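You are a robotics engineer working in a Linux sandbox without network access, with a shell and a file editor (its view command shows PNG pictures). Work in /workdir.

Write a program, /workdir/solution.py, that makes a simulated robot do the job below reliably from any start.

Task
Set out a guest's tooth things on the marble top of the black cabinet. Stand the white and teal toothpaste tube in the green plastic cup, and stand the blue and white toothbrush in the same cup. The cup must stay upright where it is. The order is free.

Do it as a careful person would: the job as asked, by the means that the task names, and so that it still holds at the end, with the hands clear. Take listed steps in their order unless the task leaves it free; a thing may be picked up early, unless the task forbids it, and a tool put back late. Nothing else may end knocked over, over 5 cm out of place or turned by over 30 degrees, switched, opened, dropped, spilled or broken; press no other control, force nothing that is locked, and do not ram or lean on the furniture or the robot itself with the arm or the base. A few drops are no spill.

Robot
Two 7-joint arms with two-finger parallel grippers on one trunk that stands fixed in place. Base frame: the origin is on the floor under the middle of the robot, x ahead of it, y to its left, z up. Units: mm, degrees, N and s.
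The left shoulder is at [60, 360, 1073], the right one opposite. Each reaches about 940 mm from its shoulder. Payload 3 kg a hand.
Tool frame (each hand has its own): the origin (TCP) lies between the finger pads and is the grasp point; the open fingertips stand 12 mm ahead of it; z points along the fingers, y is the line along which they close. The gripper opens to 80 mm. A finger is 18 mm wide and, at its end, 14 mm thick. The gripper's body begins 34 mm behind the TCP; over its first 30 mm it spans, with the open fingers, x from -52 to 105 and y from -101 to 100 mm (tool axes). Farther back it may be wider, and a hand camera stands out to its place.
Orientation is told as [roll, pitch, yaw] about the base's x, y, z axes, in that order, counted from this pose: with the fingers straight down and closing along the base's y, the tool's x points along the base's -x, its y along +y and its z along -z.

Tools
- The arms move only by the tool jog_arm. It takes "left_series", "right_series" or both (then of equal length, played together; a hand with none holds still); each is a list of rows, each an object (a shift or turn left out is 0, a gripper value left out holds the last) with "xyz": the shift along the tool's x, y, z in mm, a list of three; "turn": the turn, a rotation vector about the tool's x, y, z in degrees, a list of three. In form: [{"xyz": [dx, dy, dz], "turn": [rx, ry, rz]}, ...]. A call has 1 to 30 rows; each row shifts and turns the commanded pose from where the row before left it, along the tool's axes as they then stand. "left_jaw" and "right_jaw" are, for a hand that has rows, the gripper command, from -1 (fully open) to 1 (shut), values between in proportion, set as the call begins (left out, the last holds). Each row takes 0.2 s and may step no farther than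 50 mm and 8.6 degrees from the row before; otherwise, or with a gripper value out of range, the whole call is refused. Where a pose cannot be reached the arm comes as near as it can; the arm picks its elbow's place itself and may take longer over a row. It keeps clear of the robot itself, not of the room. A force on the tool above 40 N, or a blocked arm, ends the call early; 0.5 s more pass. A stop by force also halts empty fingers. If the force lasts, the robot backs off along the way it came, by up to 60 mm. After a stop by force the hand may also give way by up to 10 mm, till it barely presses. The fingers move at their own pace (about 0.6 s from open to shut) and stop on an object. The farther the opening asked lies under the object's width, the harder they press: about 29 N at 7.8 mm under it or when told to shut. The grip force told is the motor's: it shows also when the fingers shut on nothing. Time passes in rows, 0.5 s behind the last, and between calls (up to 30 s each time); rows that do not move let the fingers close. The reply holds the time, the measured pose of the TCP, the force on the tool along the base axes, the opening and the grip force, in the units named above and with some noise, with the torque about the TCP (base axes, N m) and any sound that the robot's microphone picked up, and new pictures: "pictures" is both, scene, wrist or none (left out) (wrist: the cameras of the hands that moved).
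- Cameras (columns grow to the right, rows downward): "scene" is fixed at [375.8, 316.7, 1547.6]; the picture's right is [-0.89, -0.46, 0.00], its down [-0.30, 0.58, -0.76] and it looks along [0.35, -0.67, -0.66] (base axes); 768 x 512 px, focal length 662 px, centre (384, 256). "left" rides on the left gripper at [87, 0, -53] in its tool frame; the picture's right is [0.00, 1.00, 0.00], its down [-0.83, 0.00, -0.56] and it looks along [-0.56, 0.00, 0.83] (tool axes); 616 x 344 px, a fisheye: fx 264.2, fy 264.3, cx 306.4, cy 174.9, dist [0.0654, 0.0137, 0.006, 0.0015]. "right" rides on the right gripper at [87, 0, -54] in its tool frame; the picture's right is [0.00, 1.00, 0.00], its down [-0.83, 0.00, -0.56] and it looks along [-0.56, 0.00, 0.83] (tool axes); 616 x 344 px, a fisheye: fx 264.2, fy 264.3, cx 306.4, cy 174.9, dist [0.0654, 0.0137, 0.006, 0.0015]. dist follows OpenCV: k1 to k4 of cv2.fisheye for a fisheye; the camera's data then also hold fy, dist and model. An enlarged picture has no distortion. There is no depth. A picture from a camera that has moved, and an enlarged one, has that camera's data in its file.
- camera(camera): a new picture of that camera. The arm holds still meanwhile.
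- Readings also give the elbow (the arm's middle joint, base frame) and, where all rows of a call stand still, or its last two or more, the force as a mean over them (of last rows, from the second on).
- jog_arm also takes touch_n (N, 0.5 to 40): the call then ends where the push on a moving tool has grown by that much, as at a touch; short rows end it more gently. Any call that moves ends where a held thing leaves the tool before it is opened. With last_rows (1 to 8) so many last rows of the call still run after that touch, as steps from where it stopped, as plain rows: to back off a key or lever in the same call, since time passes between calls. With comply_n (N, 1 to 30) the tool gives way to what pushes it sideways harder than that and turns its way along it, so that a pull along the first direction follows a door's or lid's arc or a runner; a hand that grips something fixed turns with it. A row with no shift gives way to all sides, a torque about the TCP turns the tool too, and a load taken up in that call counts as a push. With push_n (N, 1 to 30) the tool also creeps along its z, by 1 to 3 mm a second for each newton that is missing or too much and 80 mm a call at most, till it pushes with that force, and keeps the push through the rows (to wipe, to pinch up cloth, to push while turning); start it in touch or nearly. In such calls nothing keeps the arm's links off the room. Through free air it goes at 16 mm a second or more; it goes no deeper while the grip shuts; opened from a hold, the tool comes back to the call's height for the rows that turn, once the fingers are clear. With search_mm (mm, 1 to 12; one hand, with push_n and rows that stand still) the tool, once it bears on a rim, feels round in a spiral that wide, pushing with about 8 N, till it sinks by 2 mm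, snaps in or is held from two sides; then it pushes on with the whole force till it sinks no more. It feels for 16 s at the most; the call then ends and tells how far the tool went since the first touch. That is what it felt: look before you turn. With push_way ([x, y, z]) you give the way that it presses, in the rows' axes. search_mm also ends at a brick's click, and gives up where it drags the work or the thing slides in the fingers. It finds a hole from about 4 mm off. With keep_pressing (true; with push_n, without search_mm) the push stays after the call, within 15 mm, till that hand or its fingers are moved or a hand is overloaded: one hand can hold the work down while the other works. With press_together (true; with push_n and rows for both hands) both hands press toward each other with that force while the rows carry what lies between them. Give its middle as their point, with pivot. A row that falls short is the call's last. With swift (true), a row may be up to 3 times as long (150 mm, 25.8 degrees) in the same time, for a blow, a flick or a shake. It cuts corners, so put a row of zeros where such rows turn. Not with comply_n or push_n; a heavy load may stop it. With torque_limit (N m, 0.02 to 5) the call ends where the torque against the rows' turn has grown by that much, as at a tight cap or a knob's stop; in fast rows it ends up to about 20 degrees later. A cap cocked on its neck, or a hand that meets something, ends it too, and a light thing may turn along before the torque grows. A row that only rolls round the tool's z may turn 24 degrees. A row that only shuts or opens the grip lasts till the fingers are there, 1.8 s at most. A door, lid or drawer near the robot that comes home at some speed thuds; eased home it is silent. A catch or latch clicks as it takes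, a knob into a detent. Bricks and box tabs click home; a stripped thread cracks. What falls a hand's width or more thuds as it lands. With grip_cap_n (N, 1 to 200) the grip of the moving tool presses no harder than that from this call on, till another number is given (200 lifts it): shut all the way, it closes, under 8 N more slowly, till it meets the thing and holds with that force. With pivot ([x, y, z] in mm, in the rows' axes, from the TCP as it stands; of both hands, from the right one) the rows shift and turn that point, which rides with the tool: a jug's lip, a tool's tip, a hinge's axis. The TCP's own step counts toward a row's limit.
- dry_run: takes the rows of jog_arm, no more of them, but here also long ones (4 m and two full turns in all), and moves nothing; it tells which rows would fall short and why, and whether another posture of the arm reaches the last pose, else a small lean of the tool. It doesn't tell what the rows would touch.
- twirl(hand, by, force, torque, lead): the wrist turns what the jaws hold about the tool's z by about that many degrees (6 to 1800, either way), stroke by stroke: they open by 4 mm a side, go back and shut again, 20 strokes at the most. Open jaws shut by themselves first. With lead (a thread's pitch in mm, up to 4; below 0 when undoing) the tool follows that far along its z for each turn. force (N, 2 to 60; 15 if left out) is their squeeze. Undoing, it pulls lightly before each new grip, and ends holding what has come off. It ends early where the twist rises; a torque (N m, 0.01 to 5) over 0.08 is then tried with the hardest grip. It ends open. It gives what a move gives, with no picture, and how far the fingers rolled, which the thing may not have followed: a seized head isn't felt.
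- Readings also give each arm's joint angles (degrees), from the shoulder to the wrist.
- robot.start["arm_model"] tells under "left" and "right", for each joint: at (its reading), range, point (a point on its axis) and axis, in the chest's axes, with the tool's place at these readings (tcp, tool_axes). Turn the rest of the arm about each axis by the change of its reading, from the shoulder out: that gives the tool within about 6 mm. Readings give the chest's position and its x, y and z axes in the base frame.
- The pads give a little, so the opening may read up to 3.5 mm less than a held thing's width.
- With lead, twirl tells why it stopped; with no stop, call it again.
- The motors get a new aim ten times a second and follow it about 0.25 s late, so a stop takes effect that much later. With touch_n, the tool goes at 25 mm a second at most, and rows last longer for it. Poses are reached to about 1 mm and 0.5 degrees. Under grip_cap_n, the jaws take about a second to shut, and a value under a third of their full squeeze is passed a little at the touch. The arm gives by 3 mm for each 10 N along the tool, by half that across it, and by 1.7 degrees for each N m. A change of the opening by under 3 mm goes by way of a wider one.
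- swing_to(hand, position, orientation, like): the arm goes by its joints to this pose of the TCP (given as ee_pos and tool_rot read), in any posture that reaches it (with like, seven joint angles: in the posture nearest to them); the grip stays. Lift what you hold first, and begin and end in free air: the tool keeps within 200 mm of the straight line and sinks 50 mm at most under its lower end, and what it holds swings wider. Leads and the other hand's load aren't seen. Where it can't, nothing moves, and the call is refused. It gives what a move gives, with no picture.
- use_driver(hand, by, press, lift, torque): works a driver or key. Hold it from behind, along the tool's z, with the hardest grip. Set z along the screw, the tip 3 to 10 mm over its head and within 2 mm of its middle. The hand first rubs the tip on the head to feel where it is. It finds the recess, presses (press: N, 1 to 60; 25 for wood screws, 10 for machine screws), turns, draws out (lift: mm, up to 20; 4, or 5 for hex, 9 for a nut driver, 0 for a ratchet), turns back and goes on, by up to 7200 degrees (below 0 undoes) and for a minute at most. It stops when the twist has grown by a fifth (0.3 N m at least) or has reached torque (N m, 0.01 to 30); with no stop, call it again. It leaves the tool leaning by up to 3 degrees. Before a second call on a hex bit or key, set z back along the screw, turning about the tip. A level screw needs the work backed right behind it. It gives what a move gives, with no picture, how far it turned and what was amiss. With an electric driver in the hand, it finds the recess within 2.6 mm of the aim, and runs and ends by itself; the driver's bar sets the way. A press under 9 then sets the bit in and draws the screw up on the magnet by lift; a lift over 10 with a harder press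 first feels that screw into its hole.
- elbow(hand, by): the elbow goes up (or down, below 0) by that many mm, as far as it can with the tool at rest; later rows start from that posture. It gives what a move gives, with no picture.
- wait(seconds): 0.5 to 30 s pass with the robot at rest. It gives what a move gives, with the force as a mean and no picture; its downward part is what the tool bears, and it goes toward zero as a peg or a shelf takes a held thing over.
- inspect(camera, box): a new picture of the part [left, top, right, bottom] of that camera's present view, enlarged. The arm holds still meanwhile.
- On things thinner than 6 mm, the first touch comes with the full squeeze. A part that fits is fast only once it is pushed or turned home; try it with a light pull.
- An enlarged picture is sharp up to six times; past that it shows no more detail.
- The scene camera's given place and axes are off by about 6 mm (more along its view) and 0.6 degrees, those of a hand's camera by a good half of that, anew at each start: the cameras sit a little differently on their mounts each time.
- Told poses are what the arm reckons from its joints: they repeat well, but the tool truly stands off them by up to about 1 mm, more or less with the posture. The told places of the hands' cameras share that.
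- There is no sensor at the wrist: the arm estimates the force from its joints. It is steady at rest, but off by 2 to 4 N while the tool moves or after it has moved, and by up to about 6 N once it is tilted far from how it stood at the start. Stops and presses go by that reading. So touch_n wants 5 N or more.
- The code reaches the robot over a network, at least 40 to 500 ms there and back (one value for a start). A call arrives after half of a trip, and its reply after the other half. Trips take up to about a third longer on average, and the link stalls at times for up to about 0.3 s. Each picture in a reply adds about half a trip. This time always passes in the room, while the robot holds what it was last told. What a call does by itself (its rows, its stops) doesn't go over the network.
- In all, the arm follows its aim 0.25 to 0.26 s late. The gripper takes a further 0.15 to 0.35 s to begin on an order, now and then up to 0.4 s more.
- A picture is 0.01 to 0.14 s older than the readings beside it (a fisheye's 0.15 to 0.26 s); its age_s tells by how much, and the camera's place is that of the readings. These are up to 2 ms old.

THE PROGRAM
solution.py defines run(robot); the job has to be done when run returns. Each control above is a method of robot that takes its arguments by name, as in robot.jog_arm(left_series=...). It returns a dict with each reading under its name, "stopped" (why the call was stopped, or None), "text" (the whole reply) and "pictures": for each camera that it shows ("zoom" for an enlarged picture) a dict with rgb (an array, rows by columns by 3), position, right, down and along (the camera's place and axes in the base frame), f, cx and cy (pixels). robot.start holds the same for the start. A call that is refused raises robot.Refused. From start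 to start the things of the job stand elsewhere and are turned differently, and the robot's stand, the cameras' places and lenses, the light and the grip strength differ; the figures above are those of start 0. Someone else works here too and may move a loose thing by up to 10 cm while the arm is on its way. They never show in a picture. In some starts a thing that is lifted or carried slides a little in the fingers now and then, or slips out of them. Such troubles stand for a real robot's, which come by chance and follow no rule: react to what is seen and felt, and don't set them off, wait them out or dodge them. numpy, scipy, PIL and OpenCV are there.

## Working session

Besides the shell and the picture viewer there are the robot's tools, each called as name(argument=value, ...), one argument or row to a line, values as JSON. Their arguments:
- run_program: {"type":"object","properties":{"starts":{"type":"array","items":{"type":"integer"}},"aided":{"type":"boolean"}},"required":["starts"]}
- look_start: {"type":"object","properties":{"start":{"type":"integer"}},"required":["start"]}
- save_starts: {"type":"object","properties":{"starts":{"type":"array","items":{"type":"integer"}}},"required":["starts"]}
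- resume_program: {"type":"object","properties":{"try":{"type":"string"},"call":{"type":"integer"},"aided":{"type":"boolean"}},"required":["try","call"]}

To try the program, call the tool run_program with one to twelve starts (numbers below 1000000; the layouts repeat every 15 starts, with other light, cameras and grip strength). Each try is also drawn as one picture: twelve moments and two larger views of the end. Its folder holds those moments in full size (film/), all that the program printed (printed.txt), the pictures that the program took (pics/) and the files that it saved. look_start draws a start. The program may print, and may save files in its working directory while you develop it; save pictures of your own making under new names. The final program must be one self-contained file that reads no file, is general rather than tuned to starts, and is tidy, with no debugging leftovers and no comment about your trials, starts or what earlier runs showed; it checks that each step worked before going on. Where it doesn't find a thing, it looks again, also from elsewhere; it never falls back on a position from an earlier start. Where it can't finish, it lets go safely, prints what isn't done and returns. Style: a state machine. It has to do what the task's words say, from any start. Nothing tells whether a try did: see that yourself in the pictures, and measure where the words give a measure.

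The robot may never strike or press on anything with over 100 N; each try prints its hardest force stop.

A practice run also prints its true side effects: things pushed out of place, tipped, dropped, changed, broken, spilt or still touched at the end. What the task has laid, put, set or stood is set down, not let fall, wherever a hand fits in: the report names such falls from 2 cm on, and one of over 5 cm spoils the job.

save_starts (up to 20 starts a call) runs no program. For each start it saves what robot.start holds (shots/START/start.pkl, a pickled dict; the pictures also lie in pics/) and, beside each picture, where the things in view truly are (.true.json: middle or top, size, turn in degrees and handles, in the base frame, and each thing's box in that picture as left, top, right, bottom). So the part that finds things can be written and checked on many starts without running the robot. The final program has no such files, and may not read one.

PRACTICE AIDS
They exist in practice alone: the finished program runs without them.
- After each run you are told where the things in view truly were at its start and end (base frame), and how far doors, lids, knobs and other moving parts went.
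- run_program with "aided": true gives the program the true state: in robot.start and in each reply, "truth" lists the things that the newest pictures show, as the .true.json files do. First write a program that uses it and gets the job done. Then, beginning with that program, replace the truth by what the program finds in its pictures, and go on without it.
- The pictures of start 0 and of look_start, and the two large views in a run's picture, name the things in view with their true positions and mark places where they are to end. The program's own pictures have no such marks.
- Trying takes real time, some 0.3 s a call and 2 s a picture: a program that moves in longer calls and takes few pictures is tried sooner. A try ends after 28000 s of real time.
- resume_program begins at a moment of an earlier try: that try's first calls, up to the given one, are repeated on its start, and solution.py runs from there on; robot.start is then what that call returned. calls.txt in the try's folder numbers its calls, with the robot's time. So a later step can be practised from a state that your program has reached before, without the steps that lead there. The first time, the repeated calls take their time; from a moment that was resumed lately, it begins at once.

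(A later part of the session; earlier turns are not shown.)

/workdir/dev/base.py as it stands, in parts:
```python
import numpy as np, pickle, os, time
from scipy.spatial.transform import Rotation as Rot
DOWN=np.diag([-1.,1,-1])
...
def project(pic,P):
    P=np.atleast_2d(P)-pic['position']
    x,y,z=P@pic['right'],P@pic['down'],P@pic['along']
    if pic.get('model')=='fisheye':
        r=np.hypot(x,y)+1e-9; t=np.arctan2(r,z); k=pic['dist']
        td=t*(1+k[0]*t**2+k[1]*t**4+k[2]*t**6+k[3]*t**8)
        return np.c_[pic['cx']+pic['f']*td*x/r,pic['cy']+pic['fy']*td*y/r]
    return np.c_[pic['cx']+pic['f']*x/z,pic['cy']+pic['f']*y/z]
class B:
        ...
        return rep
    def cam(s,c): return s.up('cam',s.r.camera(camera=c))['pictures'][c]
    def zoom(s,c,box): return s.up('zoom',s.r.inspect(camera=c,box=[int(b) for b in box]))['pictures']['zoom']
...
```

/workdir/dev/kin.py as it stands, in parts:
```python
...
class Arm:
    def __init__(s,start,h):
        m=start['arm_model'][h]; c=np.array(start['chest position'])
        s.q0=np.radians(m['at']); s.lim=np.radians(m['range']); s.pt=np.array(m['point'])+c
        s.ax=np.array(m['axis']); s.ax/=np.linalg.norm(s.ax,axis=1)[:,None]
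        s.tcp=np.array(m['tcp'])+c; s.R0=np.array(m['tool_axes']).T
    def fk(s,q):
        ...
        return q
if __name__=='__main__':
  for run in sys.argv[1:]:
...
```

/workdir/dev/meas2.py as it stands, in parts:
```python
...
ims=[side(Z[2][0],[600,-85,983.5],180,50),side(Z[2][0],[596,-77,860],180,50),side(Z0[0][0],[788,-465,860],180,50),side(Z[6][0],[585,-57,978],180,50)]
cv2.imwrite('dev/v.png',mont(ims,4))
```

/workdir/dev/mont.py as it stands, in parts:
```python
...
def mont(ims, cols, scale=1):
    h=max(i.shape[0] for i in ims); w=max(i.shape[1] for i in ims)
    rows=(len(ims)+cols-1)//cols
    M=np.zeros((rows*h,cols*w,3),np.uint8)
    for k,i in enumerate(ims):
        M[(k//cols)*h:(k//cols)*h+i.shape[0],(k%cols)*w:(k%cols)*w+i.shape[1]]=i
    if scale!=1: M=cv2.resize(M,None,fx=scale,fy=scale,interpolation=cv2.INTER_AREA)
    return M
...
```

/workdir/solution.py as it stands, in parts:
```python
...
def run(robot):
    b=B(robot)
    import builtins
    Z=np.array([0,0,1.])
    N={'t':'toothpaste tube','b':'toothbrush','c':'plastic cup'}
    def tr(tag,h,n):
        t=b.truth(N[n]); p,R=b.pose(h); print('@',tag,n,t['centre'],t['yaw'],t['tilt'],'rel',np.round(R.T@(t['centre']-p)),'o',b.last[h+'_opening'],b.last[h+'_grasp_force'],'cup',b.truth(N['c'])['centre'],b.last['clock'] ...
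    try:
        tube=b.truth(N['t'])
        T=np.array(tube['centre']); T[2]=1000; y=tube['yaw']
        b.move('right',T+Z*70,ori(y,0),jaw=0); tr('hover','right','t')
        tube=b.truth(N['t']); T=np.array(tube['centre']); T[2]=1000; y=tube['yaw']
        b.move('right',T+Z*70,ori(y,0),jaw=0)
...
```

```bash
cd /workdir
mkdir -p src; cat > src/p1_geom.py <<'E'
"""Stand the toothpaste tube and the toothbrush in the green cup.

A state machine takes one thing after the other through search, plan, approach, grip, carry, aim, lower, release
and check. Things are found by fitting their shapes to the coloured parts seen in the pictures. Every path is first
played through on a model of the arms and the room. While one hand works, the camera of the other one watches.
Lengths are in mm; angles are in radians unless a name or a call says otherwise.
"""
from dataclasses import dataclass, field, replace
from enum import Enum, auto

import cv2
import numpy as np
from scipy.spatial.transform import Rotation

HANDS = ("left", "right")
OTHER = {"left": "right", "right": "left"}
OUTWARD = {"left": 1.0, "right": -1.0}
UP = np.array([0.0, 0.0, 1.0])
FINGERS_DOWN = np.diag([-1.0, 1.0, -1.0])
DEG = np.pi / 180

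COUNTER_TOP = 860.0
CUP_FLOOR = 4.0
FULL_OPENING = 80.0
FINGER_TIP = 12.0
FINGER_HALF_WIDTH = 9.0


# ---------------------------------------------------------------------------------------------------------- geometry

def unit(v):
    return v / (np.linalg.norm(v, axis=-1, keepdims=True) + 1e-12)


def heading(angle):
    """The level unit vector at this angle from the base's x."""
    return np.stack([np.cos(angle), np.sin(angle), np.zeros_like(angle)], axis=-1)


def turn(vector):
    """Rotation matrices of rotation vectors."""
    vector = np.asarray(vector, float)
    return Rotation.from_rotvec(vector.reshape(-1, 3)).as_matrix().reshape(vector.shape + (3,))


def turn_vector(matrix):
    return Rotation.from_matrix(matrix.reshape(-1, 3, 3)).as_rotvec().reshape(matrix.shape[:-1])


def turn_between(a, b):
    """The rotation vector that takes unit vector a to b by the shortest way."""
    axis = np.cross(a, b)
    return unit(axis) * np.arctan2(np.linalg.norm(axis, axis=-1), np.sum(a * b, axis=-1))[..., None]


def frame(axes, origin):
    """4 x 4 poses from axes (as columns) and origins."""
    axes, origin = np.asarray(axes, float), np.asarray(origin, float)
    pose = np.zeros(np.broadcast_shapes(axes.shape[:-2], origin.shape[:-1]) + (4, 4))
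    pose[..., :3, :3], pose[..., :3, 3], pose[..., 3, 3] = axes, origin, 1.0
    return pose


def shifted(pose, by):
    return frame(pose[..., :3, :3], pose[..., :3, 3] + by)


def carried(pose, points):
    """Points given in a pose's own frame, in the frame that the pose is given in."""
    return np.asarray(points, float) @ np.swapaxes(pose[..., :3, :3], -1, -2) + pose[..., None, :3, 3]


def waypoint(pose, near_yaw=0.0):
    """A tool pose as [x, y, z, lean about x, lean about y, yaw]. The yaw is unwound to lie closest to near_yaw."""
    lean = turn_between(-UP, pose[..., :3, 2])
    spin = turn(-lean) @ pose[..., :3, :3] @ FINGERS_DOWN
    yaw = np.arctan2(spin[..., 1, 0], spin[..., 0, 0])
    yaw = yaw + 2 * np.pi * np.round((near_yaw - yaw) / (2 * np.pi))
    return np.concatenate([pose[..., :3, 3], lean[..., :2], yaw[..., None]], axis=-1)


def pose_at(way):
    return frame(turn(way[..., 3:] * [1, 1, 0]) @ turn(way[..., 3:] * UP) @ FINGERS_DOWN, way[..., :3])


def corner_distance(a, b):
    """Signed distance from the region where both a and b are below zero."""
    return np.hypot(np.maximum(a, 0), np.maximum(b, 0)) + np.minimum(np.maximum(a, b), 0)


# ------------------------------------------------------------------------------------------------------------ things

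@dataclass(frozen=True)
class Thing:
    """A body with rounded cross-sections. Its frame has the origin at its foot, z along it and x across its width."""
    name: str
    colour: str
    levels: tuple
    half_widths: tuple
    half_depths: tuple
    marks: tuple            # stretches along z that bear the colour all round
    blanks: tuple = ()      # stretches along z that are white

    @property
    def length(self):
        return self.levels[-1]

    def section(self, z):
        return np.interp(z, self.levels, self.half_widths), np.interp(z, self.levels, self.half_depths)

    def middle(self, pose):
        return pose[..., :3, 3] + pose[..., :3, 2] * self.length / 2

    def distance(self, pose, points):
        x, y, z = np.moveaxis((points - pose[:3, 3]) @ pose[:3, :3], -1, 0)
        width, depth = self.section(z)
        across = np.hypot(np.maximum(np.abs(x) - width + depth, 0), y) - depth
        return corner_distance(across, np.maximum(-z, z - self.length))

    def balls(self):
        """Rows of [x, y, z, radius] that fill the body."""
        z = np.linspace(self.half_depths[0], self.length - self.half_depths[-1], 12)
        width, depth = self.section(z)
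        return np.vstack([np.c_[side * (width - depth), 0 * z, z, depth] for side in (-1, 1)])

    def ring(self, z, count=24):
        width, depth = self.section(z)
        return heading(np.arange(count) * 2 * np.pi / count) * [width, depth, 0] + z * UP

    def outline(self, pose):
        return carried(pose, np.vstack([self.ring(0), self.ring(self.length)]))


CUP = Thing("cup", "green", (0, 100), (29, 36), (29, 36), marks=((0, 100),))
TUBE = Thing("toothpaste tube", "teal", (0, 40, 55, 135, 165), (17.5, 17.7, 19, 26.5, 27.5), (17.5, 17.7, 17, 6, 1.5),
             marks=((24, 39), (161, 165)), blanks=((8, 24), (148, 161)))
BRUSH = Thing("toothbrush", "blue", (0, 23, 58, 95, 120, 150, 162, 190), (6, 7, 7.5, 5.4, 4, 4, 6.5, 6.5),
              (4, 4.7, 5, 4, 2.5, 2.5, 6.5, 6.5), marks=((23, 95),), blanks=((8, 23), (95, 110)))
THINGS = (TUBE, BRUSH)


@dataclass
class Room:
    """What is known of the room: the counter's height and front edge, the wall on the left and the things' poses."""
    top: float = COUNTER_TOP
    edge: float = np.nan
    wall: float = np.nan
    poses: dict = field(default_factory=dict)

    LOW_CLUTTER_FROM, LOW_CLUTTER_HEIGHT, TALL_CLUTTER_FROM = 270.0, 33.0, 470.0

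    def counter_distance(self, points):
        return corner_distance(self.edge - points[..., 0], points[..., 2] - self.top)

    def clutter_distance(self, points):
        """From the strip of the counter where flat things may lie about."""
        return corner_distance(self.edge + self.LOW_CLUTTER_FROM - points[..., 0],
                               points[..., 2] - self.top - self.LOW_CLUTTER_HEIGHT)

    def wall_distance(self, points):
        """From the side wall and from the bottles and the shelf along the back."""
        return np.minimum(self.wall - points[..., 1], self.edge + self.TALL_CLUTTER_FROM - points[..., 0])

E
cat > src/p3_plan.py <<'E'

# ---------------------------------------------------------------------------------------------------------- planning

HAND_BALLS = np.array(
    [[0, y, z, 21] for y in range(-80, 81, 20) for z in (-55, -80)]
    + [[-40, 0, -62, 18], [-40, 0, -76, 18], [94, 0, -69, 21], [62, 0, -86, 12], [0, -88, -104, 13], [0, 62, -122, 28]]
    + [[0, 0, z, 49] for z in (-140, -175, -210, -245)], float)
FINGER_BALLS = np.array([[-3, 7, 5, 7], [3, 7, 5, 7], [-3, 7, -5, 7], [3, 7, -5, 7], [0, 18, -22, 11]], float)


class Arm:
    """Kinematics of one arm, for many postures at once."""
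    MOST_STRETCHED = 30 * DEG

    def __init__(self, start, hand):
        model = start["arm_model"][hand]
        chest = frame(np.transpose(start["chest axes"]), start["chest position"])
        self.at = np.radians(model["at"])
        self.low, self.high = np.radians(model["range"]).T
        self.low[3] = self.MOST_STRETCHED
        self.points = carried(chest, model["point"])
        self.axes = unit(np.array(model["axis"]) @ chest[:3, :3].T)
        self.tool = chest @ frame(np.transpose(model["tool_axes"]), model["tcp"])

    def forward(self, joints):
        """The tool's pose, and a point and the axis of each joint."""
        pose, points, axes = np.tile(np.eye(4), (len(joints), 1, 1)), [], []
        for point, axis, angle in zip(self.points, self.axes, (joints - self.at).T):
            points.append(pose[:, :3, :3] @ point + pose[:, :3, 3])
            axes.append(pose[:, :3, :3] @ axis)
            spin = turn(angle[:, None] * axis)
            pose = pose @ frame(spin, point - spin @ point)
        return pose @ self.tool, np.stack(points, axis=1), np.stack(axes, axis=1)

    def step(self, joints, goal):
        """The postures that reach nearby goals with the least motion, as the arm itself picks them."""
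        for _ in range(2):
            tool, points, axes = self.forward(joints)
            rates = np.concatenate([np.cross(axes, tool[:, None, :3, 3] - points) / 1000, axes], axis=2)
            error = np.c_[(goal - tool)[:, :3, 3] / 1000, turn_vector(goal[:, :3, :3] @ tool[:, :3, :3].swapaxes(1, 2))]
            effort = np.linalg.solve(rates.swapaxes(1, 2) @ rates + 1e-5 * np.eye(6), error[..., None])
            joints = joints + np.clip((rates @ effort)[..., 0], -0.5, 0.5)
        return joints

    def body(self, joints, opening):
        """The tool's pose, and centres and radii of balls that fill fingers (first), hand and arm."""
        tool, points, axes = self.forward(joints)
        shoulder, upper, elbow, wrist, flange = (points[:, i] for i in (1, 2, 3, 5, 6))
        forearm = axes[:, 4] * np.sign(np.sum(axes[:, 4] * (wrist - elbow), axis=1))[:, None]
        links = [((shoulder + upper) / 2, 75), (upper, 70), (elbow + 55 * axes[:, 3], 68), (elbow - 55 * axes[:, 3], 68),
                 (wrist - 310 * forearm, 65), (wrist - 230 * forearm, 62), (wrist - 160 * forearm + 40 * axes[:, 5], 58),
                 (wrist - 80 * forearm + 75 * axes[:, 5], 52), (wrist + 75 * axes[:, 5], 60), (wrist, 62),
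                 ((wrist + flange) / 2, 58)]
        finger = FINGER_BALLS[:, :3] + np.multiply.outer(np.broadcast_to(opening, len(joints)), [[0, 0.5, 0]])
        centres = [carried(tool, finger), carried(tool, finger * [1, -1, 1]), carried(tool, HAND_BALLS[:, :3]),
                   np.stack([centre for centre, _ in links], axis=1)]
        radii = np.r_[FINGER_BALLS[:, 3], FINGER_BALLS[:, 3], HAND_BALLS[:, 3], [radius for _, radius in links]]
        return tool, np.concatenate(centres, axis=1), radii


def shortfall(value, wanted):
    """A cost that grows from 0 to 1 as a value sinks from what is wanted to zero."""
    return np.maximum(1 - value / wanted, 0) ** 2


@dataclass
class Routes:
    """Alternative routes of one hand, grown leg by leg. Those that the arm cannot follow freely drop out."""
    arm: Arm
    room: Room
    keep_off: tuple         # centres and radii of balls that the other arm takes up
    joints: np.ndarray      # per route: the posture at each waypoint
    ways: np.ndarray        # per route: its waypoints
    opening: np.ndarray     # per route: how far the fingers stand open
    hold: np.ndarray        # per route: the pose of the handled thing in the tool's frame
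    cost: np.ndarray

    PER_ROUTE = ("joints", "ways", "opening", "hold", "cost")

    def __len__(self):
        return len(self.cost)

    def __getitem__(self, index):
        return replace(self, **{name: getattr(self, name)[index] for name in self.PER_ROUTE})

    def __add__(self, other):
        return replace(self, **{name: np.concatenate([getattr(self, name), getattr(other, name)])
                                for name in self.PER_ROUTE})

    def best(self, count):
        return self[np.argsort(self.cost)[:count]]

    def pose(self, index=-1):
        return pose_at(self.ways[:, index])

    def branch(self, count):
        """Each route count times, and the number of each copy."""
        return self[np.repeat(np.arange(len(self)), count)], np.tile(np.arange(count), len(self))

    def dearer(self, by):
        return replace(self, cost=self.cost + by)

    def shift(self, by, **how):
        """Add a straight leg without a turn."""
        return self.through([waypoint(shifted(self.pose(), by), self.ways[:, -1, 5])], **how)

    def travel(self, goals, **how):
        """Add three legs to the goal poses: straight or over the top, and with the wrist turning either way round."""
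        start = self.ways[:, -1]
        near = waypoint(goals, start[:, 5])
        far = near.copy()
        far[:, 5] -= 2 * np.pi * np.sign(near[:, 5] - start[:, 5])
        worth_it = np.abs(far[:, 5]) < 250 * DEG
        routes, start, goal = self + self[worth_it], np.r_[start, start[worth_it]], np.r_[near, far[worth_it]]
        up, over = start.copy(), goal.copy()
        up[:, 2] = over[:, 2] = np.maximum(np.maximum(start[:, 2], goal[:, 2]), self.room.top + 270)
        return (routes + routes.dearer(0.5)).through([np.r_[start, up], np.r_[goal, over], np.r_[goal, goal]], **how)

    def through(self, waypoints, **how):
        routes, kept = self, np.arange(len(self))
        for goal in waypoints:
            joints, cost = routes.play(goal[kept], **how)
            routes = replace(routes, joints=np.concatenate([routes.joints, joints[:, None]], axis=1),
                             ways=np.concatenate([routes.ways, goal[kept, None]], axis=1), cost=routes.cost + cost)
            routes, kept = routes[np.isfinite(cost)], kept[np.isfinite(cost)]
        return routes

    def play(self, goal, load=None, target=None, close=False):
        """Follow one leg. Gives the postures at its end and the costs, which are infinite where it fails.

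        load is the thing in the hand and target the one that the fingers go round. On a close leg the fingers and the
        load are meant to come near the counter and the cup.
        """
        start, joints = self.ways[:, -1], self.joints[:, -1].copy()
        span = goal - start
        steps = np.ceil(np.maximum(np.linalg.norm(span[:, :3], axis=1) / 35, np.linalg.norm(span[:, 3:], axis=1) / 0.2))
        motion, worst = np.zeros(len(self)), np.zeros(len(self))
        for step in range(1, int(steps.max(initial=0)) + 1):
            live = np.flatnonzero((steps >= step) & np.isfinite(worst))
            if not len(live):
                break
            aim = pose_at(start[live] + span[live] * (step / steps[live, None]))
            after = self.arm.step(joints[live], aim)
            stride = np.abs(after - joints[live]).max(axis=1)
            tool, centres, radii = self.arm.body(after, self.opening[live])
            slack = np.minimum(after - self.arm.low, self.arm.high - after).min(axis=1)
            gap, risk = self.hand_gap(centres, radii, load, target, close)
            if load and not close:
                load_gap, load_risk = self.load_gap(load, tool @ self.hold[live])
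                gap, risk = np.minimum(gap, load_gap), risk + load_risk
            cost = 12 * shortfall(slack, 25 * DEG) + 6 * shortfall(gap, 25) + risk
            astray = np.linalg.norm((tool - aim)[:, :3, 3], axis=1) > 2
            cost[astray | (stride > 0.6) | (slack < 3 * DEG) | (gap < (1 if close else 5))] = np.inf
            joints[live], motion[live], worst[live] = after, motion[live] + stride, np.maximum(worst[live], cost)
        return joints, worst + 0.3 * motion

    def hand_gap(self, centres, radii, load, target, close):
        """The least clearance of the arm, and a cost for coming low over the clutter."""
        room, fingers = self.room, 2 * len(FINGER_BALLS)
        rest = slice(fingers if close else 0, None)
        gaps = [room.wall_distance(centres) - radii - 10, (room.counter_distance(centres) - radii)[:, rest] - 6]
        for thing, pose in room.poses.items():
            if thing is not load:
                gap = thing.distance(pose, centres) - radii
                gaps.append(3 * gap[:, fingers:] if thing is target else gap)
        large = radii > 20
        others, other_radii = self.keep_off
        apart = cdist(centres[:, large].reshape(-1, 3), others) - other_radii
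        gaps.append(apart.min(axis=1).reshape(len(centres), -1) - radii[large] - 35)
        low = (room.clutter_distance(centres) - radii)[:, rest].min(axis=1)
        return np.hstack(gaps).min(axis=1), 2 * shortfall(low, 10)

    def load_gap(self, load, poses):
        """The least clearance of the carried thing, and a cost for being low over the clutter or beyond the counter."""
        room, balls = self.room, load.balls()
        centres = carried(poses, balls[:, :3])
        gaps = [room.wall_distance(centres), room.counter_distance(centres)]
        gaps += [thing.distance(pose, centres) for thing, pose in room.poses.items() if thing is not load]
        low = (room.clutter_distance(centres) - balls[:, 3]).min(axis=1)
        risk = 2 * shortfall(low, 10) + 3 * shortfall(load.middle(poses)[:, 0] - room.edge, 110)
        return (np.min(gaps, axis=0) - balls[:, 3]).min(axis=1), risk


HOVER = 70.0                # of the tool over its grip, before it goes down
LIFT = 50.0
OVER_RIM = 18.0             # of a thing's foot, before it goes into the cup
BESIDE_CUP = 75.0           # from a thing's place in the cup to where it is looked at in the hand
BACK_OFF = 65.0
OFF_CENTRE = {TUBE: 7.0, BRUSH: 19.5}
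GRIP_LEVELS = {TUBE: {140: 0.0, 147: 0.8, 128: 0.3}, BRUSH: {128: 0.0, 140: 0.4, 121: 0.3}}


def grips(thing, pose, top):
    """Ways to take a thing near its upper end, as tool poses, openings to come with, and costs."""
    across, normal, along = pose[:3, :3].T
    if thing is TUBE:
        closings = [(normal, 46.0, 0.0), (across, FULL_OPENING, 1.5)]
    else:
        closings = [(unit(np.cross(UP, along)), 32.0, 0.0)]
    found = []
    for closing, opening, closing_cost in closings:
        for y, angle, (level, level_cost) in product((closing, -closing), np.arange(-100, 101, 10) * DEG,
                                                     GRIP_LEVELS[thing].items()):
            z = turn(-angle * y) @ -along
            x = np.cross(y, z)
            lean = np.arccos(np.clip(-z[2], -1, 1))
            spot = pose[:3, 3] + level * along
            too_low = top + FINGER_TIP * -z[2] + FINGER_HALF_WIDTH * abs(x[2]) + opening / 2 * abs(y[2]) - spot[2]
            on_counter = too_low > 0
            camera_on_axis = -55 * DEG < angle < -5 * DEG
            if lean > (22 if on_counter else 50) * DEG or camera_on_axis:
                continue
            cost = closing_cost + level_cost + (lean / ((14 if on_counter else 35) * DEG)) ** 2 + 1.5 * (angle < -0.1)
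            found.append((frame(np.c_[x, y, z], spot + z * max(too_low, 0) / z[2]), opening, cost))
    return [np.array(column) for column in zip(*found)]


def plan_pick(routes, thing):
    """Extend a hand's route: over the thing (three legs), down to it, and up with it."""
    pose = routes.room.poses[thing]
    options = grips(thing, pose, routes.room.top)
    if not options:
        return routes[:0]
    tools, openings, costs = options
    routes, _ = routes.branch(len(tools))
    routes = replace(routes, opening=openings, hold=np.linalg.inv(tools) @ pose, cost=costs)
    routes = routes.travel(shifted(tools, HOVER * UP)).shift(-HOVER * UP, target=thing, close=True)
    return routes.shift(LIFT * UP, load=thing, close=True)


def places(thing, room, free_side):
    """Upright poses of a thing on the cup's floor, and costs. The tube leaves a gap for the brush on the free side."""
    floor = room.poses[CUP][:3, 3] + CUP_FLOOR * UP
    axes = turn(np.outer(np.arange(0, 360, 15) * DEG, UP))
    inside = [(other, room.poses[other]) for other in THINGS if other is not thing and other in room.poses
              and CUP.distance(room.poses[CUP], room.poses[other][:3, 3] + 10 * UP) < 0]
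    if not inside:
        facing = axes[:, :, 1] @ free_side
        side = -np.sign(facing)[:, None] * axes[:, :, 1] if thing is TUBE else free_side
        return frame(axes, floor + OFF_CENTRE[thing] * side), 12 * (1 - facing ** 2) * (thing is TUBE)
    (other, other_pose), balls = inside[0], thing.balls()
    poses = frame(axes[:, None], floor + OFF_CENTRE[thing] * heading(np.arange(0, 360, 10) * DEG))
    gaps = other.distance(other_pose, carried(poses, balls[:, :3])) - balls[:, 3]
    entry = other.distance(other_pose, carried(poses, [[0, 0, z] for z in range(90, 200, 10)])) - balls[0, 3]
    costs = shortfall(gaps.min(axis=2), 5) + 6 * shortfall(entry.min(axis=2), 14)
    return poses[np.arange(len(axes)), costs.argmin(axis=1)], costs.min(axis=1)


def plan_place(routes, thing, free_side):
    """Extend routes that hold a thing: beside the cup (three legs), over it, down into it, and away."""
    poses, costs = places(thing, routes.room, free_side)
    routes, which = routes.branch(len(poses))
    rise = CUP.length - CUP_FLOOR + OVER_RIM
    tools = poses[which] @ np.linalg.inv(routes.hold)
    coming = unit((poses[which, :3, 3] - thing.middle(routes.pose() @ routes.hold)) * [1, 1, 0])
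    beside = shifted(tools, rise * UP - BESIDE_CUP * coming)
    sensible = tools[:, 2, 2] < np.sin(12 * DEG)
    routes = routes.dearer(costs[which])[sensible].travel(beside[sensible], load=thing)
    upright = routes.pose() @ routes.hold
    which = np.argmax(upright[:, :3, 0] @ poses[:, :3, 0].T, axis=1)
    routes = routes.shift((poses[which] - upright)[:, :3, 3] * [1, 1, 0], load=thing)
    routes = routes.shift(-rise * UP, load=thing, close=True)
    return routes.shift(way_out(routes.pose()), load=thing, close=True)


def way_out(tool):
    """The shift that takes open fingers off a thing."""
    return BACK_OFF * (0.25 * UP - tool[..., :3, 2])


def plan_view(routes, mount, spot, elevation, rate):
    """Extend a hand's route to where its camera looks at a spot. rate gives a cost for each place of the camera."""
    azimuth, raised, distance = (grid.ravel() for grid in np.meshgrid(
        np.arange(-120, 121, 15) * DEG, np.array([-10, 0, 12]) * DEG, [290.0, 360.0, 450.0, 560.0]))
    slope = elevation + raised
    place = spot - distance[:, None] * (heading(azimuth) * np.cos(slope)[:, None] - np.outer(np.sin(slope), UP))
    clear_of_fingers = 10 * DEG
    pitch = 90 * DEG - slope + clear_of_fingers - np.arccos(mount[2, 2])
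    axes = turn(np.outer(azimuth, UP)) @ turn(np.outer(-pitch, [0, 1, 0])) @ FINGERS_DOWN
    routes, _ = routes.branch(len(place))
    cost = rate(place) + (raised / (15 * DEG)) ** 2 + ((distance - 320) / 130) ** 2
    return routes.dearer(cost).travel(frame(axes, place - axes @ mount[:3, 3]))

E
sed -i 's/^from enum import Enum, auto/from enum import Enum, auto\nfrom itertools import product/; s/^from scipy.spatial.transform import Rotation/from scipy.spatial.distance import cdist\nfrom scipy.spatial.transform import Rotation/' src/p1_geom.py
cat > dev/lay.py <<'E'
import json,pickle,numpy as np
def truth(s):
    T={}
    for c in ['scene','left','right']:
        for t in json.load(open(f'/workdir/shots/{s}/pics/000_{c}.true.json'))['things']: T.setdefault(t['name'],t)
    return T
def start(s): return pickle.load(open(f'/workdir/shots/{s}/start.pkl','rb'))
E
cat > dev/rect.py <<'E'
import sys; sys.path.insert(0,'dev')
from base import *; from lay import *; from mont import mont
import cv2
ims=[]
for s in range(15):
    d=start(s); pic=d['pictures']['left']
    X,Y=np.meshgrid(np.arange(1000,350,-2.5),np.arange(900,150,-2.5),indexing='ij')
    uv=project(pic,np.c_[X.ravel(),Y.ravel(),860+0*X.ravel()]).astype(np.float32).reshape(*X.shape,2)
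    im=cv2.remap(pic['rgb'][:,:,::-1].copy(),uv[...,0],uv[...,1],cv2.INTER_LINEAR)
    for x in range(400,700,50): cv2.line(im,(280,int((1000-x)/2.5)),(300,int((1000-x)/2.5)),(0,0,255)); cv2.putText(im,str(x),(255,int((1000-x)/2.5)+3),0,.35,(0,0,255))
    for y in range(600,850,50): cv2.line(im,(int((900-y)/2.5),130),(int((900-y)/2.5),140 if y!=700 else 150),(0,0,255))
    cv2.putText(im,str(s),(5,20),0,.6,(0,0,255)); ims.append(im)
cv2.imwrite('dev/v.png',mont(ims,5))
E
python3 dev/rect.py
```

```text
(no output)
```

View /workdir/dev/v.png

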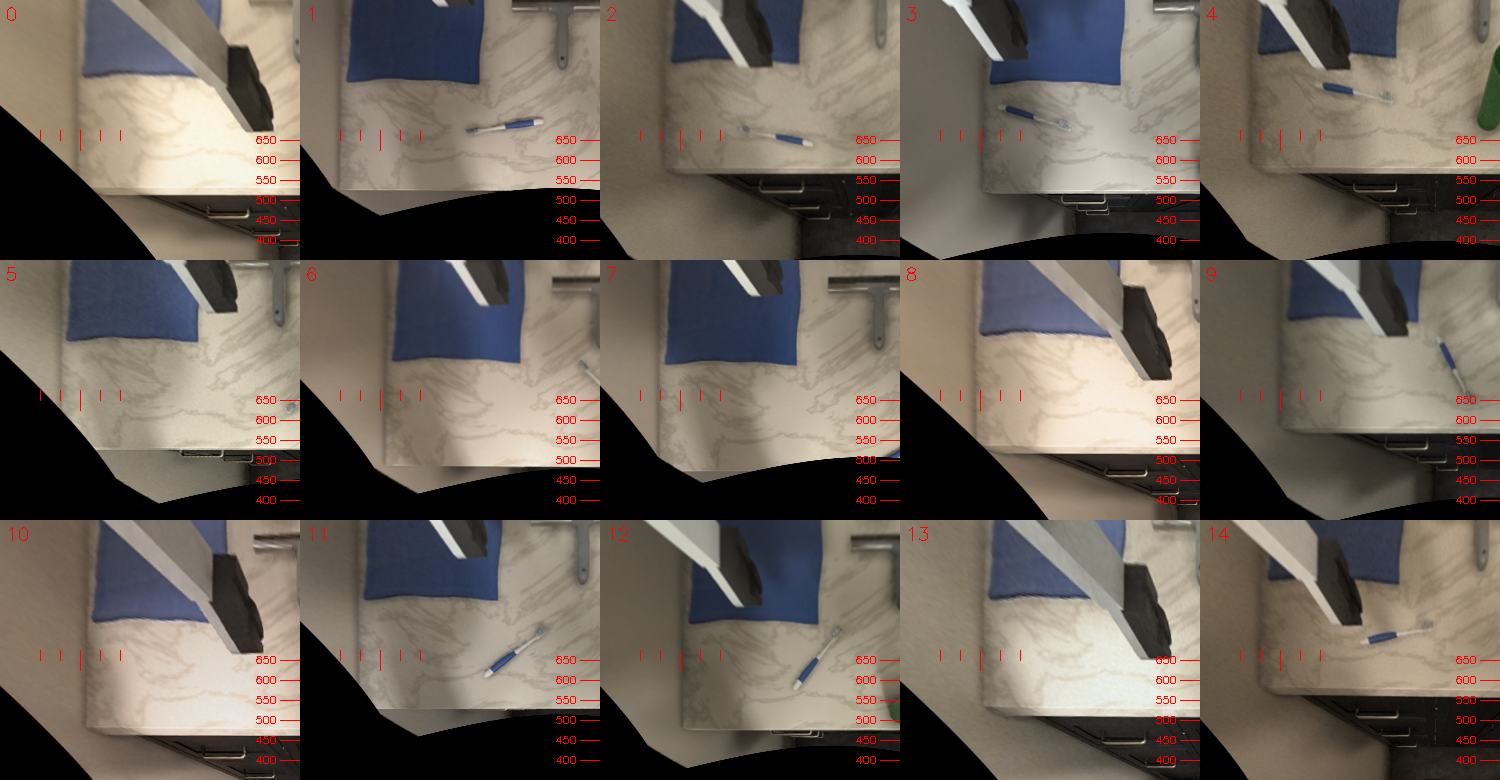

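```bash
cd /workdir; sed -i 's/= 270.0, 33.0, 470.0/= 295.0, 33.0, 470.0/' src/p1_geom.py
cat > dev/tplan.py <<'E'
import sys,time; sys.path.insert(0,'dev')
from lay import *
exec(open('src/p1_geom.py').read()); exec(open('src/p3_plan.py').read())
EDGE=[520,520,570,520,570,520,470,470,520,570,470,520,470,520,570]
WALL=[690,790,740,690,740,740,690,740,690,690,690,740,690,690,740]
def standing(x,y,yaw): return frame(turn(yaw*UP),[x,y,860])
def lying(th,x,y,yaw):
    z=heading(np.array(yaw)); 
    if th is TUBE: z=unit(z-0.135*UP)
    xx=unit(np.cross(UP,z)); R=np.c_[xx,np.cross(z,xx),z]
    return frame(R,np.array([x,y,864.7 if th is BRUSH else 873.5])-z*th.length/2)
class Sim:
    def __init__(s,st,room):
        s.arms={h:Arm(st,h) for h in HANDS}; s.q={h:s.arms[h].at.copy() for h in HANDS}; s.w={h:waypoint(s.arms[h].tool) for h in HANDS}; s.room=room
        for h in HANDS:
            r=s.routes(h,False).travel(frame(FINGERS_DOWN,[420,330*OUTWARD[h],1200])[None]).best(1); s.take(h,r)
    def routes(s,h,other=True,path=None):
        ko=(np.array([[0,0,-1e4]]),np.array([1.]))
        if other:
            q=s.q[OTHER[h]][None] if path is None else path
            _,c,r=s.arms[OTHER[h]].body(q,80); ko=(c[:,r>20].reshape(-1,3),np.tile(r[r>20],len(q)))
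        return Routes(s.arms[h],s.room,ko,s.q[h][None,None],s.w[h][None,None],np.array([80.]),np.eye(4)[None],np.zeros(1))
    def take(s,h,r,i=-1): s.q[h]=r.joints[0,i]; s.w[h]=r.ways[0,i]
def show(r,idx): return ' '.join(f"[lean {np.degrees(np.hypot(*r.ways[0,i,3:5])):.0f} yaw {np.degrees(r.ways[0,i,5]):.0f}]" for i in idx)
def plan(sim,h,th,side):
    p=plan_pick(sim.routes(h,False),th)
    if not len(p): return None
    p=p.best(24); p=replace(p,opening=np.minimum(p.opening,80)-10)
    r=plan_place(p,th,side).best(1)
    return r if len(r) else None
if __name__=='__main__':
  for s in range(15):
    T=truth(s); st=start(s); room=Room(edge=EDGE[s],wall=WALL[s])
    t=T['toothpaste tube'];b=T['toothbrush'];c=T['beaker']['top']
    room.poses={CUP:standing(c[0],c[1],0),BRUSH:lying(BRUSH,*b['centre'][:2],b['yaw']*DEG)}
    sim=Sim(st,room); t0=time.time()
    r=plan(sim,'left',BRUSH,np.array([0,1.,0]))
    z=r.pose()[0,:3,2]; side=-unit(z*[1,1,0]); out=f"{s} free: {r.cost[0]:.1f} az {np.degrees(np.arctan2(z[1],z[0])):.0f} radial {np.degrees(np.arctan2(c[1]-360,c[0]-60)):.0f} | "
    room.poses[TUBE]=standing(*t['centre'][:2],t['yaw']*DEG)
    r=plan(sim,'right',TUBE,side)
    if r is None: print(out,'NO TUBE'); continue
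    out+=f"tube {r.cost[0]:.1f} o {r.opening[0]} {show(r,[4,10])} | "
    room.poses[TUBE]=(r.pose(10)@r.hold)[0]
    r=plan(sim,'left',BRUSH,side)
    out+='NO BRUSH' if r is None else f"brush {r.cost[0]:.1f} {show(r,[4,10])} q {np.degrees(r.joints[0,10]).round().astype(int)}"
    print(out,round(time.time()-t0,1))
E
python3 dev/tplan.py
```

```text
0 free: 5.1 az -90 radial -42 | tube 1.6 o 36.0 [lean 0 yaw -96] [lean 0 yaw -0] | brush 6.5 [lean 0 yaw 40] [lean 90 yaw 90] q [ 7 65 43 67 76 45 52] 1.4
1 free: 3.3 az -135 radial -36 | tube 2.1 o 36.0 [lean 0 yaw 46] [lean 0 yaw 135] | brush 4.9 [lean 10 yaw 99] [lean 80 yaw -135] q [ -16   60   50   77   31   90 -116] 2.4
2 free: 2.6 az -75 radial -28 | tube 3.7 o 36.0 [lean 30 yaw 124] [lean 30 yaw 15] | brush 4.5 [lean 10 yaw 78] [lean 80 yaw -75] q [  -7   61   44   69   64   38 -118] 2.0
3 free: 3.2 az -105 radial -24 | tube 2.3 o 36.0 [lean 0 yaw -14] [lean 0 yaw -15] | brush 4.8 [lean 0 yaw -107] [lean 90 yaw -105] q [ -10   27   10  114   75   97 -141] 2.4
4 free: 2.1 az -105 radial -16 | tube 4.2 o 36.0 [lean 30 yaw 14] [lean 30 yaw -0] | brush 4.0 [lean 0 yaw -101] [lean 90 yaw -90] q [ -21   37   19  100   78   86 -135] 2.1
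5 free: 3.2 az -90 radial -29 | tube 2.8 o 36.0 [lean 20 yaw 66] [lean 20 yaw -0] | brush 5.3 [lean 0 yaw -45] [lean 90 yaw 90] q [ 8 63 14 56 86 72 60] 2.1
6 free: 2.4 az -135 radial -39 | tube 1.5 o 36.0 [lean 0 yaw -70] [lean 0 yaw -45] | brush 4.6 [lean 10 yaw 45] [lean 80 yaw -135] q [  -9   65   51   68   30   89 -112] 2.2
7 free: 2.4 az -60 radial -29 | tube 2.0 o 36.0 [lean 10 yaw 61] [lean 10 yaw 30] | brush 4.3 [lean 0 yaw -57] [lean 90 yaw -60] q [  -2   42   30   93  120   44 -153] 1.9
8 free: 2.7 az -75 radial -33 | tube 2.2 o 36.0 [lean 20 yaw 27] [lean 20 yaw 15] | brush 4.5 [lean 10 yaw 6] [lean 80 yaw -75] q [   3   66   45   61   62   31 -115] 1.8
9 free: 2.7 az -120 radial -38 | tube 2.6 o 36.0 [lean 10 yaw -12] [lean 10 yaw -30] | brush 4.4 [lean 0 yaw -153] [lean 90 yaw -120] q [  11   55   14   69   75   94 -123] 1.9
10 free: 2.2 az -90 radial -38 | tube 1.4 o 36.0 [lean 0 yaw 56] [lean 0 yaw -0] | brush 4.1 [lean 0 yaw -115] [lean 90 yaw -90] q [  24   50    2   75  104   69 -128] 2.1
11 free: 1.9 az -90 radial -42 | tube 1.5 o 36.0 [lean 10 yaw -5] [lean 10 yaw 0] | brush 3.8 [lean 0 yaw -53] [lean 90 yaw -90] q [  13   65   37   59   77   47 -123] 1.8
12 free: 2.8 az -120 radial -25 | tube 2.8 o 36.0 [lean 0 yaw 3] [lean 0 yaw -30] | brush 4.4 [lean 0 yaw -38] [lean 90 yaw -120] q [ -25   31   26  112   57  101 -140] 2.4
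13 free: 3.5 az -120 radial -48 | tube 2.9 o 36.0 [lean 0 yaw 64] [lean 0 yaw 150] | brush 5.1 [lean 0 yaw -174] [lean 90 yaw -120] q [  19   48   15   81   81   84 -127] 2.1
14 free: 1.9 az -105 radial -26 | tube 1.3 o 36.0 [lean 10 yaw -36] [lean 10 yaw -15] | brush 3.8 [lean 0 yaw -76] [lean 90 yaw -105] q [ -14   47   26   87   69   86 -128] 2.2
```

```bash
cd /workdir; cat > dev/tplan2.py <<'E'
import sys; sys.path.insert(0,'dev')
src=open('dev/tplan.py').read().split("if __name__")[0]; exec(src)
rng=np.random.default_rng(int(sys.argv[1])); res=[]
for k in range(int(sys.argv[2])):
    s=k%15; T=truth(s); st=start(s); room=Room(edge=EDGE[s],wall=WALL[s])
    t=T['toothpaste tube']['centre'];b=T['toothbrush']['centre'];c=T['beaker']['top']
    while True:
        j=lambda p,r: np.array(p[:2])+rng.uniform(-r,r,2)
        C=standing(*j(c,40),0); u=rng.uniform(0,.7)*(k%2)
        Bp=lying(BRUSH,*j(np.array(b)*(1-u)+u*np.array(c),70),rng.uniform(-np.pi,np.pi))
        lie=k%2
        Tp=lying(TUBE,*j(t,110),rng.uniform(-np.pi,np.pi)) if lie else standing(*j(t,60),rng.uniform(-np.pi,np.pi))
        P={CUP:C,BRUSH:Bp,TUBE:Tp}; ok=True
        for a in P:
            o=a.outline(P[a]); ok&=o[:,0].min()>room.edge and o[:,0].max()<room.edge+350 and o[:,1].max()<room.wall-10
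            for b_ in P:
                if b_ is not a and b_ is not CUP: ok&=(a.distance(P[a],carried(P[b_],b_.balls()[:,:3]))-b_.balls()[:,3]).min()>10
        if ok: break
    room.poses=dict(P); sim=Sim(st,room); side=np.array([0,1.,0]); out=''
    for th in THINGS:
        rs={h:plan(sim,h,th,side) for h in HANDS}; cs={h:(r.cost[0] if r else np.inf) for h,r in rs.items()}; h=min(cs,key=cs.get)
        res.append((th.name,lie,cs[h]))
        if cs[h]>9:
            print(k,th.name,'lie',lie,{a:round(b,1) for a,b in cs.items()},'cup',C[:2,3].round(),'thing',th.middle(P[th])[:2].round(),'dir',np.degrees(np.arctan2(P[th][1,2],P[th][0,2])).round(),'edge',room.edge,'wall',room.wall,flush=True)
        if th is TUBE: room.poses[TUBE]=(rs[h].pose(10)@rs[h].hold)[0] if rs[h] else shifted(C,[0,-7,4])
for n,l in [('toothpaste tube',0),('toothpaste tube',1),('toothbrush',0),('toothbrush',1)]:
    v=np.array([r[2] for r in res if r[:2]==(n,l)]); print(n,l,np.round(np.median(v),1),np.isinf(v).sum(),len(v))
E
export OMP_NUM_THREADS=1 OPENBLAS_NUM_THREADS=1; (python3 dev/tplan2.py 1 45 > /tmp/a & python3 dev/tplan2.py 2 45 > /tmp/b; wait); cat /tmp/a /tmp/b | sed 's/np.float64//g'
```

```text
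0 toothbrush lie 0 {'left': inf, 'right': inf} cup [ 707. -188.] thing [ 779. -108.] dir -28.0 edge 520 wall 690
5 toothbrush lie 1 {'left': (9.7), 'right': inf} cup [825. -43.] thing [773.  83.] dir 112.0 edge 520 wall 740
15 toothbrush lie 1 {'left': inf, 'right': (9.2)} cup [ 742. -212.] thing [ 651. -203.] dir -104.0 edge 520 wall 690
17 toothpaste tube lie 1 {'left': inf, 'right': inf} cup [814. -64.] thing [ 725. -175.] dir 46.0 edge 570 wall 740
34 toothpaste tube lie 0 {'left': inf, 'right': (17.1)} cup [736. 202.] thing [ 743. -291.] dir 0.0 edge 570 wall 740
35 toothbrush lie 1 {'left': (11.1), 'right': (32.4)} cup [833. -68.] thing [704.  13.] dir -42.0 edge 520 wall 740
toothpaste tube 0 1.9 0 23
toothpaste tube 1 5.2 1 22
toothbrush 0 4.9 1 23
toothbrush 1 5.3 0 22
3 toothbrush lie 1 {'left': inf, 'right': inf} cup [591.  99.] thing [659. 589.] dir 65.0 edge 520 wall 690
13 toothbrush lie 1 {'left': inf, 'right': inf} cup [ 573. -216.] thing [ 635. -194.] dir -87.0 edge 520 wall 690
15 toothbrush lie 1 {'left': (10.6), 'right': (14.0)} cup [ 668. -238.] thing [ 758. -181.] dir 125.0 edge 520 wall 690
18 toothbrush lie 0 {'left': inf, 'right': inf} cup [574. 143.] thing [684. 560.] dir 80.0 edge 520 wall 690
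23 toothbrush lie 1 {'left': inf, 'right': inf} cup [ 819. -149.] thing [727. -74.] dir 43.0 edge 520 wall 690
30 toothbrush lie 0 {'left': inf, 'right': (15.2)} cup [ 707. -215.] thing [ 739. -140.] dir 27.0 edge 520 wall 690
35 toothbrush lie 1 {'left': inf, 'right': inf} cup [830. -56.] thing [785. -22.] dir 32.0 edge 520 wall 740
43 toothpaste tube lie 1 {'left': inf, 'right': (16.2)} cup [ 585. -189.] thing [ 682. -304.] dir 66.0 edge 520 wall 690
toothpaste tube 0 1.8 0 23
toothpaste tube 1 4.8 0 22
toothbrush 0 5.1 1 23
toothbrush 1 4.8 4 22
```

```bash
cd /workdir
cat > dev/col.py <<'E'
import sys; sys.path.insert(0,'dev')
from base import *; from lay import *; from mont import mont
import cv2
def wb(rgb):
    p=rgb[::4,::4].reshape(-1,3).astype(float); hi=p.max(1); lo=p.min(1)
    k=(hi<250)&(lo>0.55*hi); p=p[k]; p=p[p[:,1]>=np.percentile(p[:,1],60)]
    m=np.median(p/p[:,1:2],axis=0); return m
L=pickle.load(open('runs/004_start6/log.pkl','rb'))
print([(t[0]+c[0],*wb(p['rgb'])[[0,2]].round(2).tolist()) for t,r in L for c,p in r.get('pictures',{}).items()])
H=np.zeros((300,900,3),np.float32)
for s in range(20):
    d=start(s)
    for c,p in d['pictures'].items():
        im=p['rgb']/wb(p['rgb'])/255; hsv=cv2.cvtColor(cv2.GaussianBlur(im.astype(np.float32),(0,0),.6),cv2.COLOR_RGB2HSV)
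        for t in json.load(open(f'shots/{s}/pics/000_{c}.true.json'))['things']:
            ch={'plastic cup':1,'toothpaste tube':2,'toothbrush':0}.get(t['name'])
            if ch is None or 'box' not in t: continue
            b=np.maximum(t['box'],0); v=hsv[b[1]:b[3],b[0]:b[2]].reshape(-1,3); v=v[v[:,2]>.06]
            np.add.at(H[...,ch],((299-v[:,1]*299).astype(int),(v[:,0]*2.499).astype(int)),1)
H=np.clip(np.log1p(cv2.GaussianBlur(H,(0,0),1.5)*6)*110,0,255).astype(np.uint8)
for h in range(0,360,20): cv2.putText(H,str(h),(int(h*2.5),10),0,.35,(255,255,255)); cv2.line(H,(int(h*2.5),0),(int(h*2.5),300),(70,70,70))
for v in range(0,300,30): cv2.line(H,(0,v),(900,v),(70,70,70))
cv2.imwrite('dev/v.png',H)
E
python3 dev/col.py
```

```text
[('ss', 1.09, 0.88), ('sr', 1.15, 0.85), ('sl', 1.08, 0.9), ('cr', 1.16, 0.85), ('zz', 1.16, 0.85), ('cr', 1.16, 0.85), ('zz', 1.15, 0.85), ('cl', 1.09, 0.89), ('zz', 1.09, 0.89), ('cl', 1.09, 0.89), ('zz', 1.08, 0.89), ('cl', 1.08, 0.9), ('zz', 1.08, 0.9), ('cr', 1.17, 0.85), ('zz', 1.16, 0.85), ('cl', 1.09, 0.9), ('cr', 1.16, 0.85), ('zz', 1.16, 0.85), ('cr', 1.16, 0.85), ('zz', 1.16, 0.85), ('cr', 1.17, 0.85), ('zz', 1.16, 0.85), ('cl', 1.08, 0.9)]
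```

View /workdir/dev/v.png

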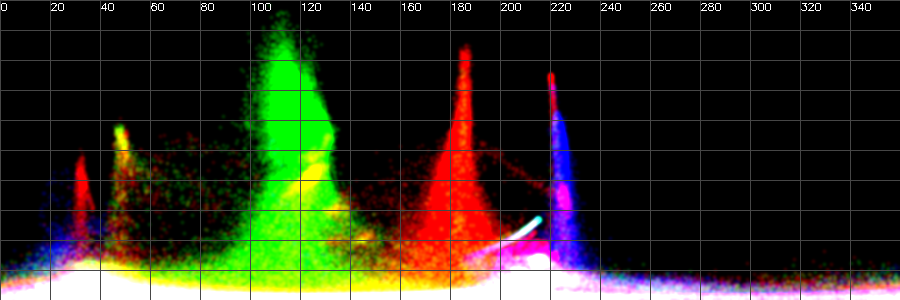

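save_starts(
  starts=[120,121,122,123,124,125,126,127,128,129,130,131,132,133,134,135,136,137,138,139],
)

```text
shots/120: start.pkl, pics/000_scene.true.json, pics/000_right.true.json, pics/000_left.true.json
shots/121: start.pkl, pics/000_scene.true.json, pics/000_right.true.json, pics/000_left.true.json
shots/122: start.pkl, pics/000_scene.true.json, pics/000_right.true.json, pics/000_left.true.json
shots/123: start.pkl, pics/000_scene.true.json, pics/000_right.true.json, pics/000_left.true.json
shots/124: start.pkl, pics/000_scene.true.json, pics/000_right.true.json, pics/000_left.true.json
shots/125: start.pkl, pics/000_scene.true.json, pics/000_right.true.json, pics/000_left.true.json
shots/126: start.pkl, pics/000_scene.true.json, pics/000_right.true.json, pics/000_left.true.json
shots/127: start.pkl, pics/000_scene.true.json, pics/000_right.true.json, pics/000_left.true.json
shots/128: start.pkl, pics/000_scene.true.json, pics/000_right.true.json, pics/000_left.true.json
shots/129: start.pkl, pics/000_scene.true.json, pics/000_right.true.json, pics/000_left.true.json
shots/130: start.pkl, pics/000_scene.true.json, pics/000_right.true.json, pics/000_left.true.json
shots/131: start.pkl, pics/000_scene.true.json, pics/000_right.true.json, pics/000_left.true.json
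shots/132: start.pkl, pics/000_scene.true.json, pics/000_right.true.json, pics/000_left.true.json
shots/133: start.pkl, pics/000_scene.true.json, pics/000_right.true.json, pics/000_left.true.json
shots/134: start.pkl, pics/000_scene.true.json, pics/000_right.true.json, pics/000_left.true.json
shots/135: start.pkl, pics/000_scene.true.json, pics/000_right.true.json, pics/000_left.true.json
shots/136: start.pkl, pics/000_scene.true.json, pics/000_right.true.json, pics/000_left.true.json
shots/137: start.pkl, pics/000_scene.true.json, pics/000_right.true.json, pics/000_left.true.json
shots/138: start.pkl, pics/000_scene.true.json, pics/000_right.true.json, pics/000_left.true.json
shots/139: start.pkl, pics/000_scene.true.json, pics/000_right.true.json, pics/000_left.true.json
```

save_starts(
  starts=[140,141,142,143,144,145,146,147,148,149,150,151,152,153,154,155,156,157,158,159],
)

```text
shots/140: start.pkl, pics/000_scene.true.json, pics/000_right.true.json, pics/000_left.true.json
shots/141: start.pkl, pics/000_scene.true.json, pics/000_right.true.json, pics/000_left.true.json
shots/142: start.pkl, pics/000_scene.true.json, pics/000_right.true.json, pics/000_left.true.json
shots/143: start.pkl, pics/000_scene.true.json, pics/000_right.true.json, pics/000_left.true.json
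shots/144: start.pkl, pics/000_scene.true.json, pics/000_right.true.json, pics/000_left.true.json
shots/145: start.pkl, pics/000_scene.true.json, pics/000_right.true.json, pics/000_left.true.json
shots/146: start.pkl, pics/000_scene.true.json, pics/000_right.true.json, pics/000_left.true.json
shots/147: start.pkl, pics/000_scene.true.json, pics/000_right.true.json, pics/000_left.true.json
shots/148: start.pkl, pics/000_scene.true.json, pics/000_right.true.json, pics/000_left.true.json
shots/149: start.pkl, pics/000_scene.true.json, pics/000_right.true.json, pics/000_left.true.json
shots/150: start.pkl, pics/000_scene.true.json, pics/000_right.true.json, pics/000_left.true.json
shots/151: start.pkl, pics/000_scene.true.json, pics/000_right.true.json, pics/000_left.true.json
shots/152: start.pkl, pics/000_scene.true.json, pics/000_right.true.json, pics/000_left.true.json
shots/153: start.pkl, pics/000_scene.true.json, pics/000_right.true.json, pics/000_left.true.json
shots/154: start.pkl, pics/000_scene.true.json, pics/000_right.true.json, pics/000_left.true.json
shots/155: start.pkl, pics/000_scene.true.json, pics/000_right.true.json, pics/000_left.true.json
shots/156: start.pkl, pics/000_scene.true.json, pics/000_right.true.json, pics/000_left.true.json
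shots/157: start.pkl, pics/000_scene.true.json, pics/000_right.true.json, pics/000_left.true.json
shots/158: start.pkl, pics/000_scene.true.json, pics/000_right.true.json, pics/000_left.true.json
shots/159: start.pkl, pics/000_scene.true.json, pics/000_right.true.json, pics/000_left.true.json
```

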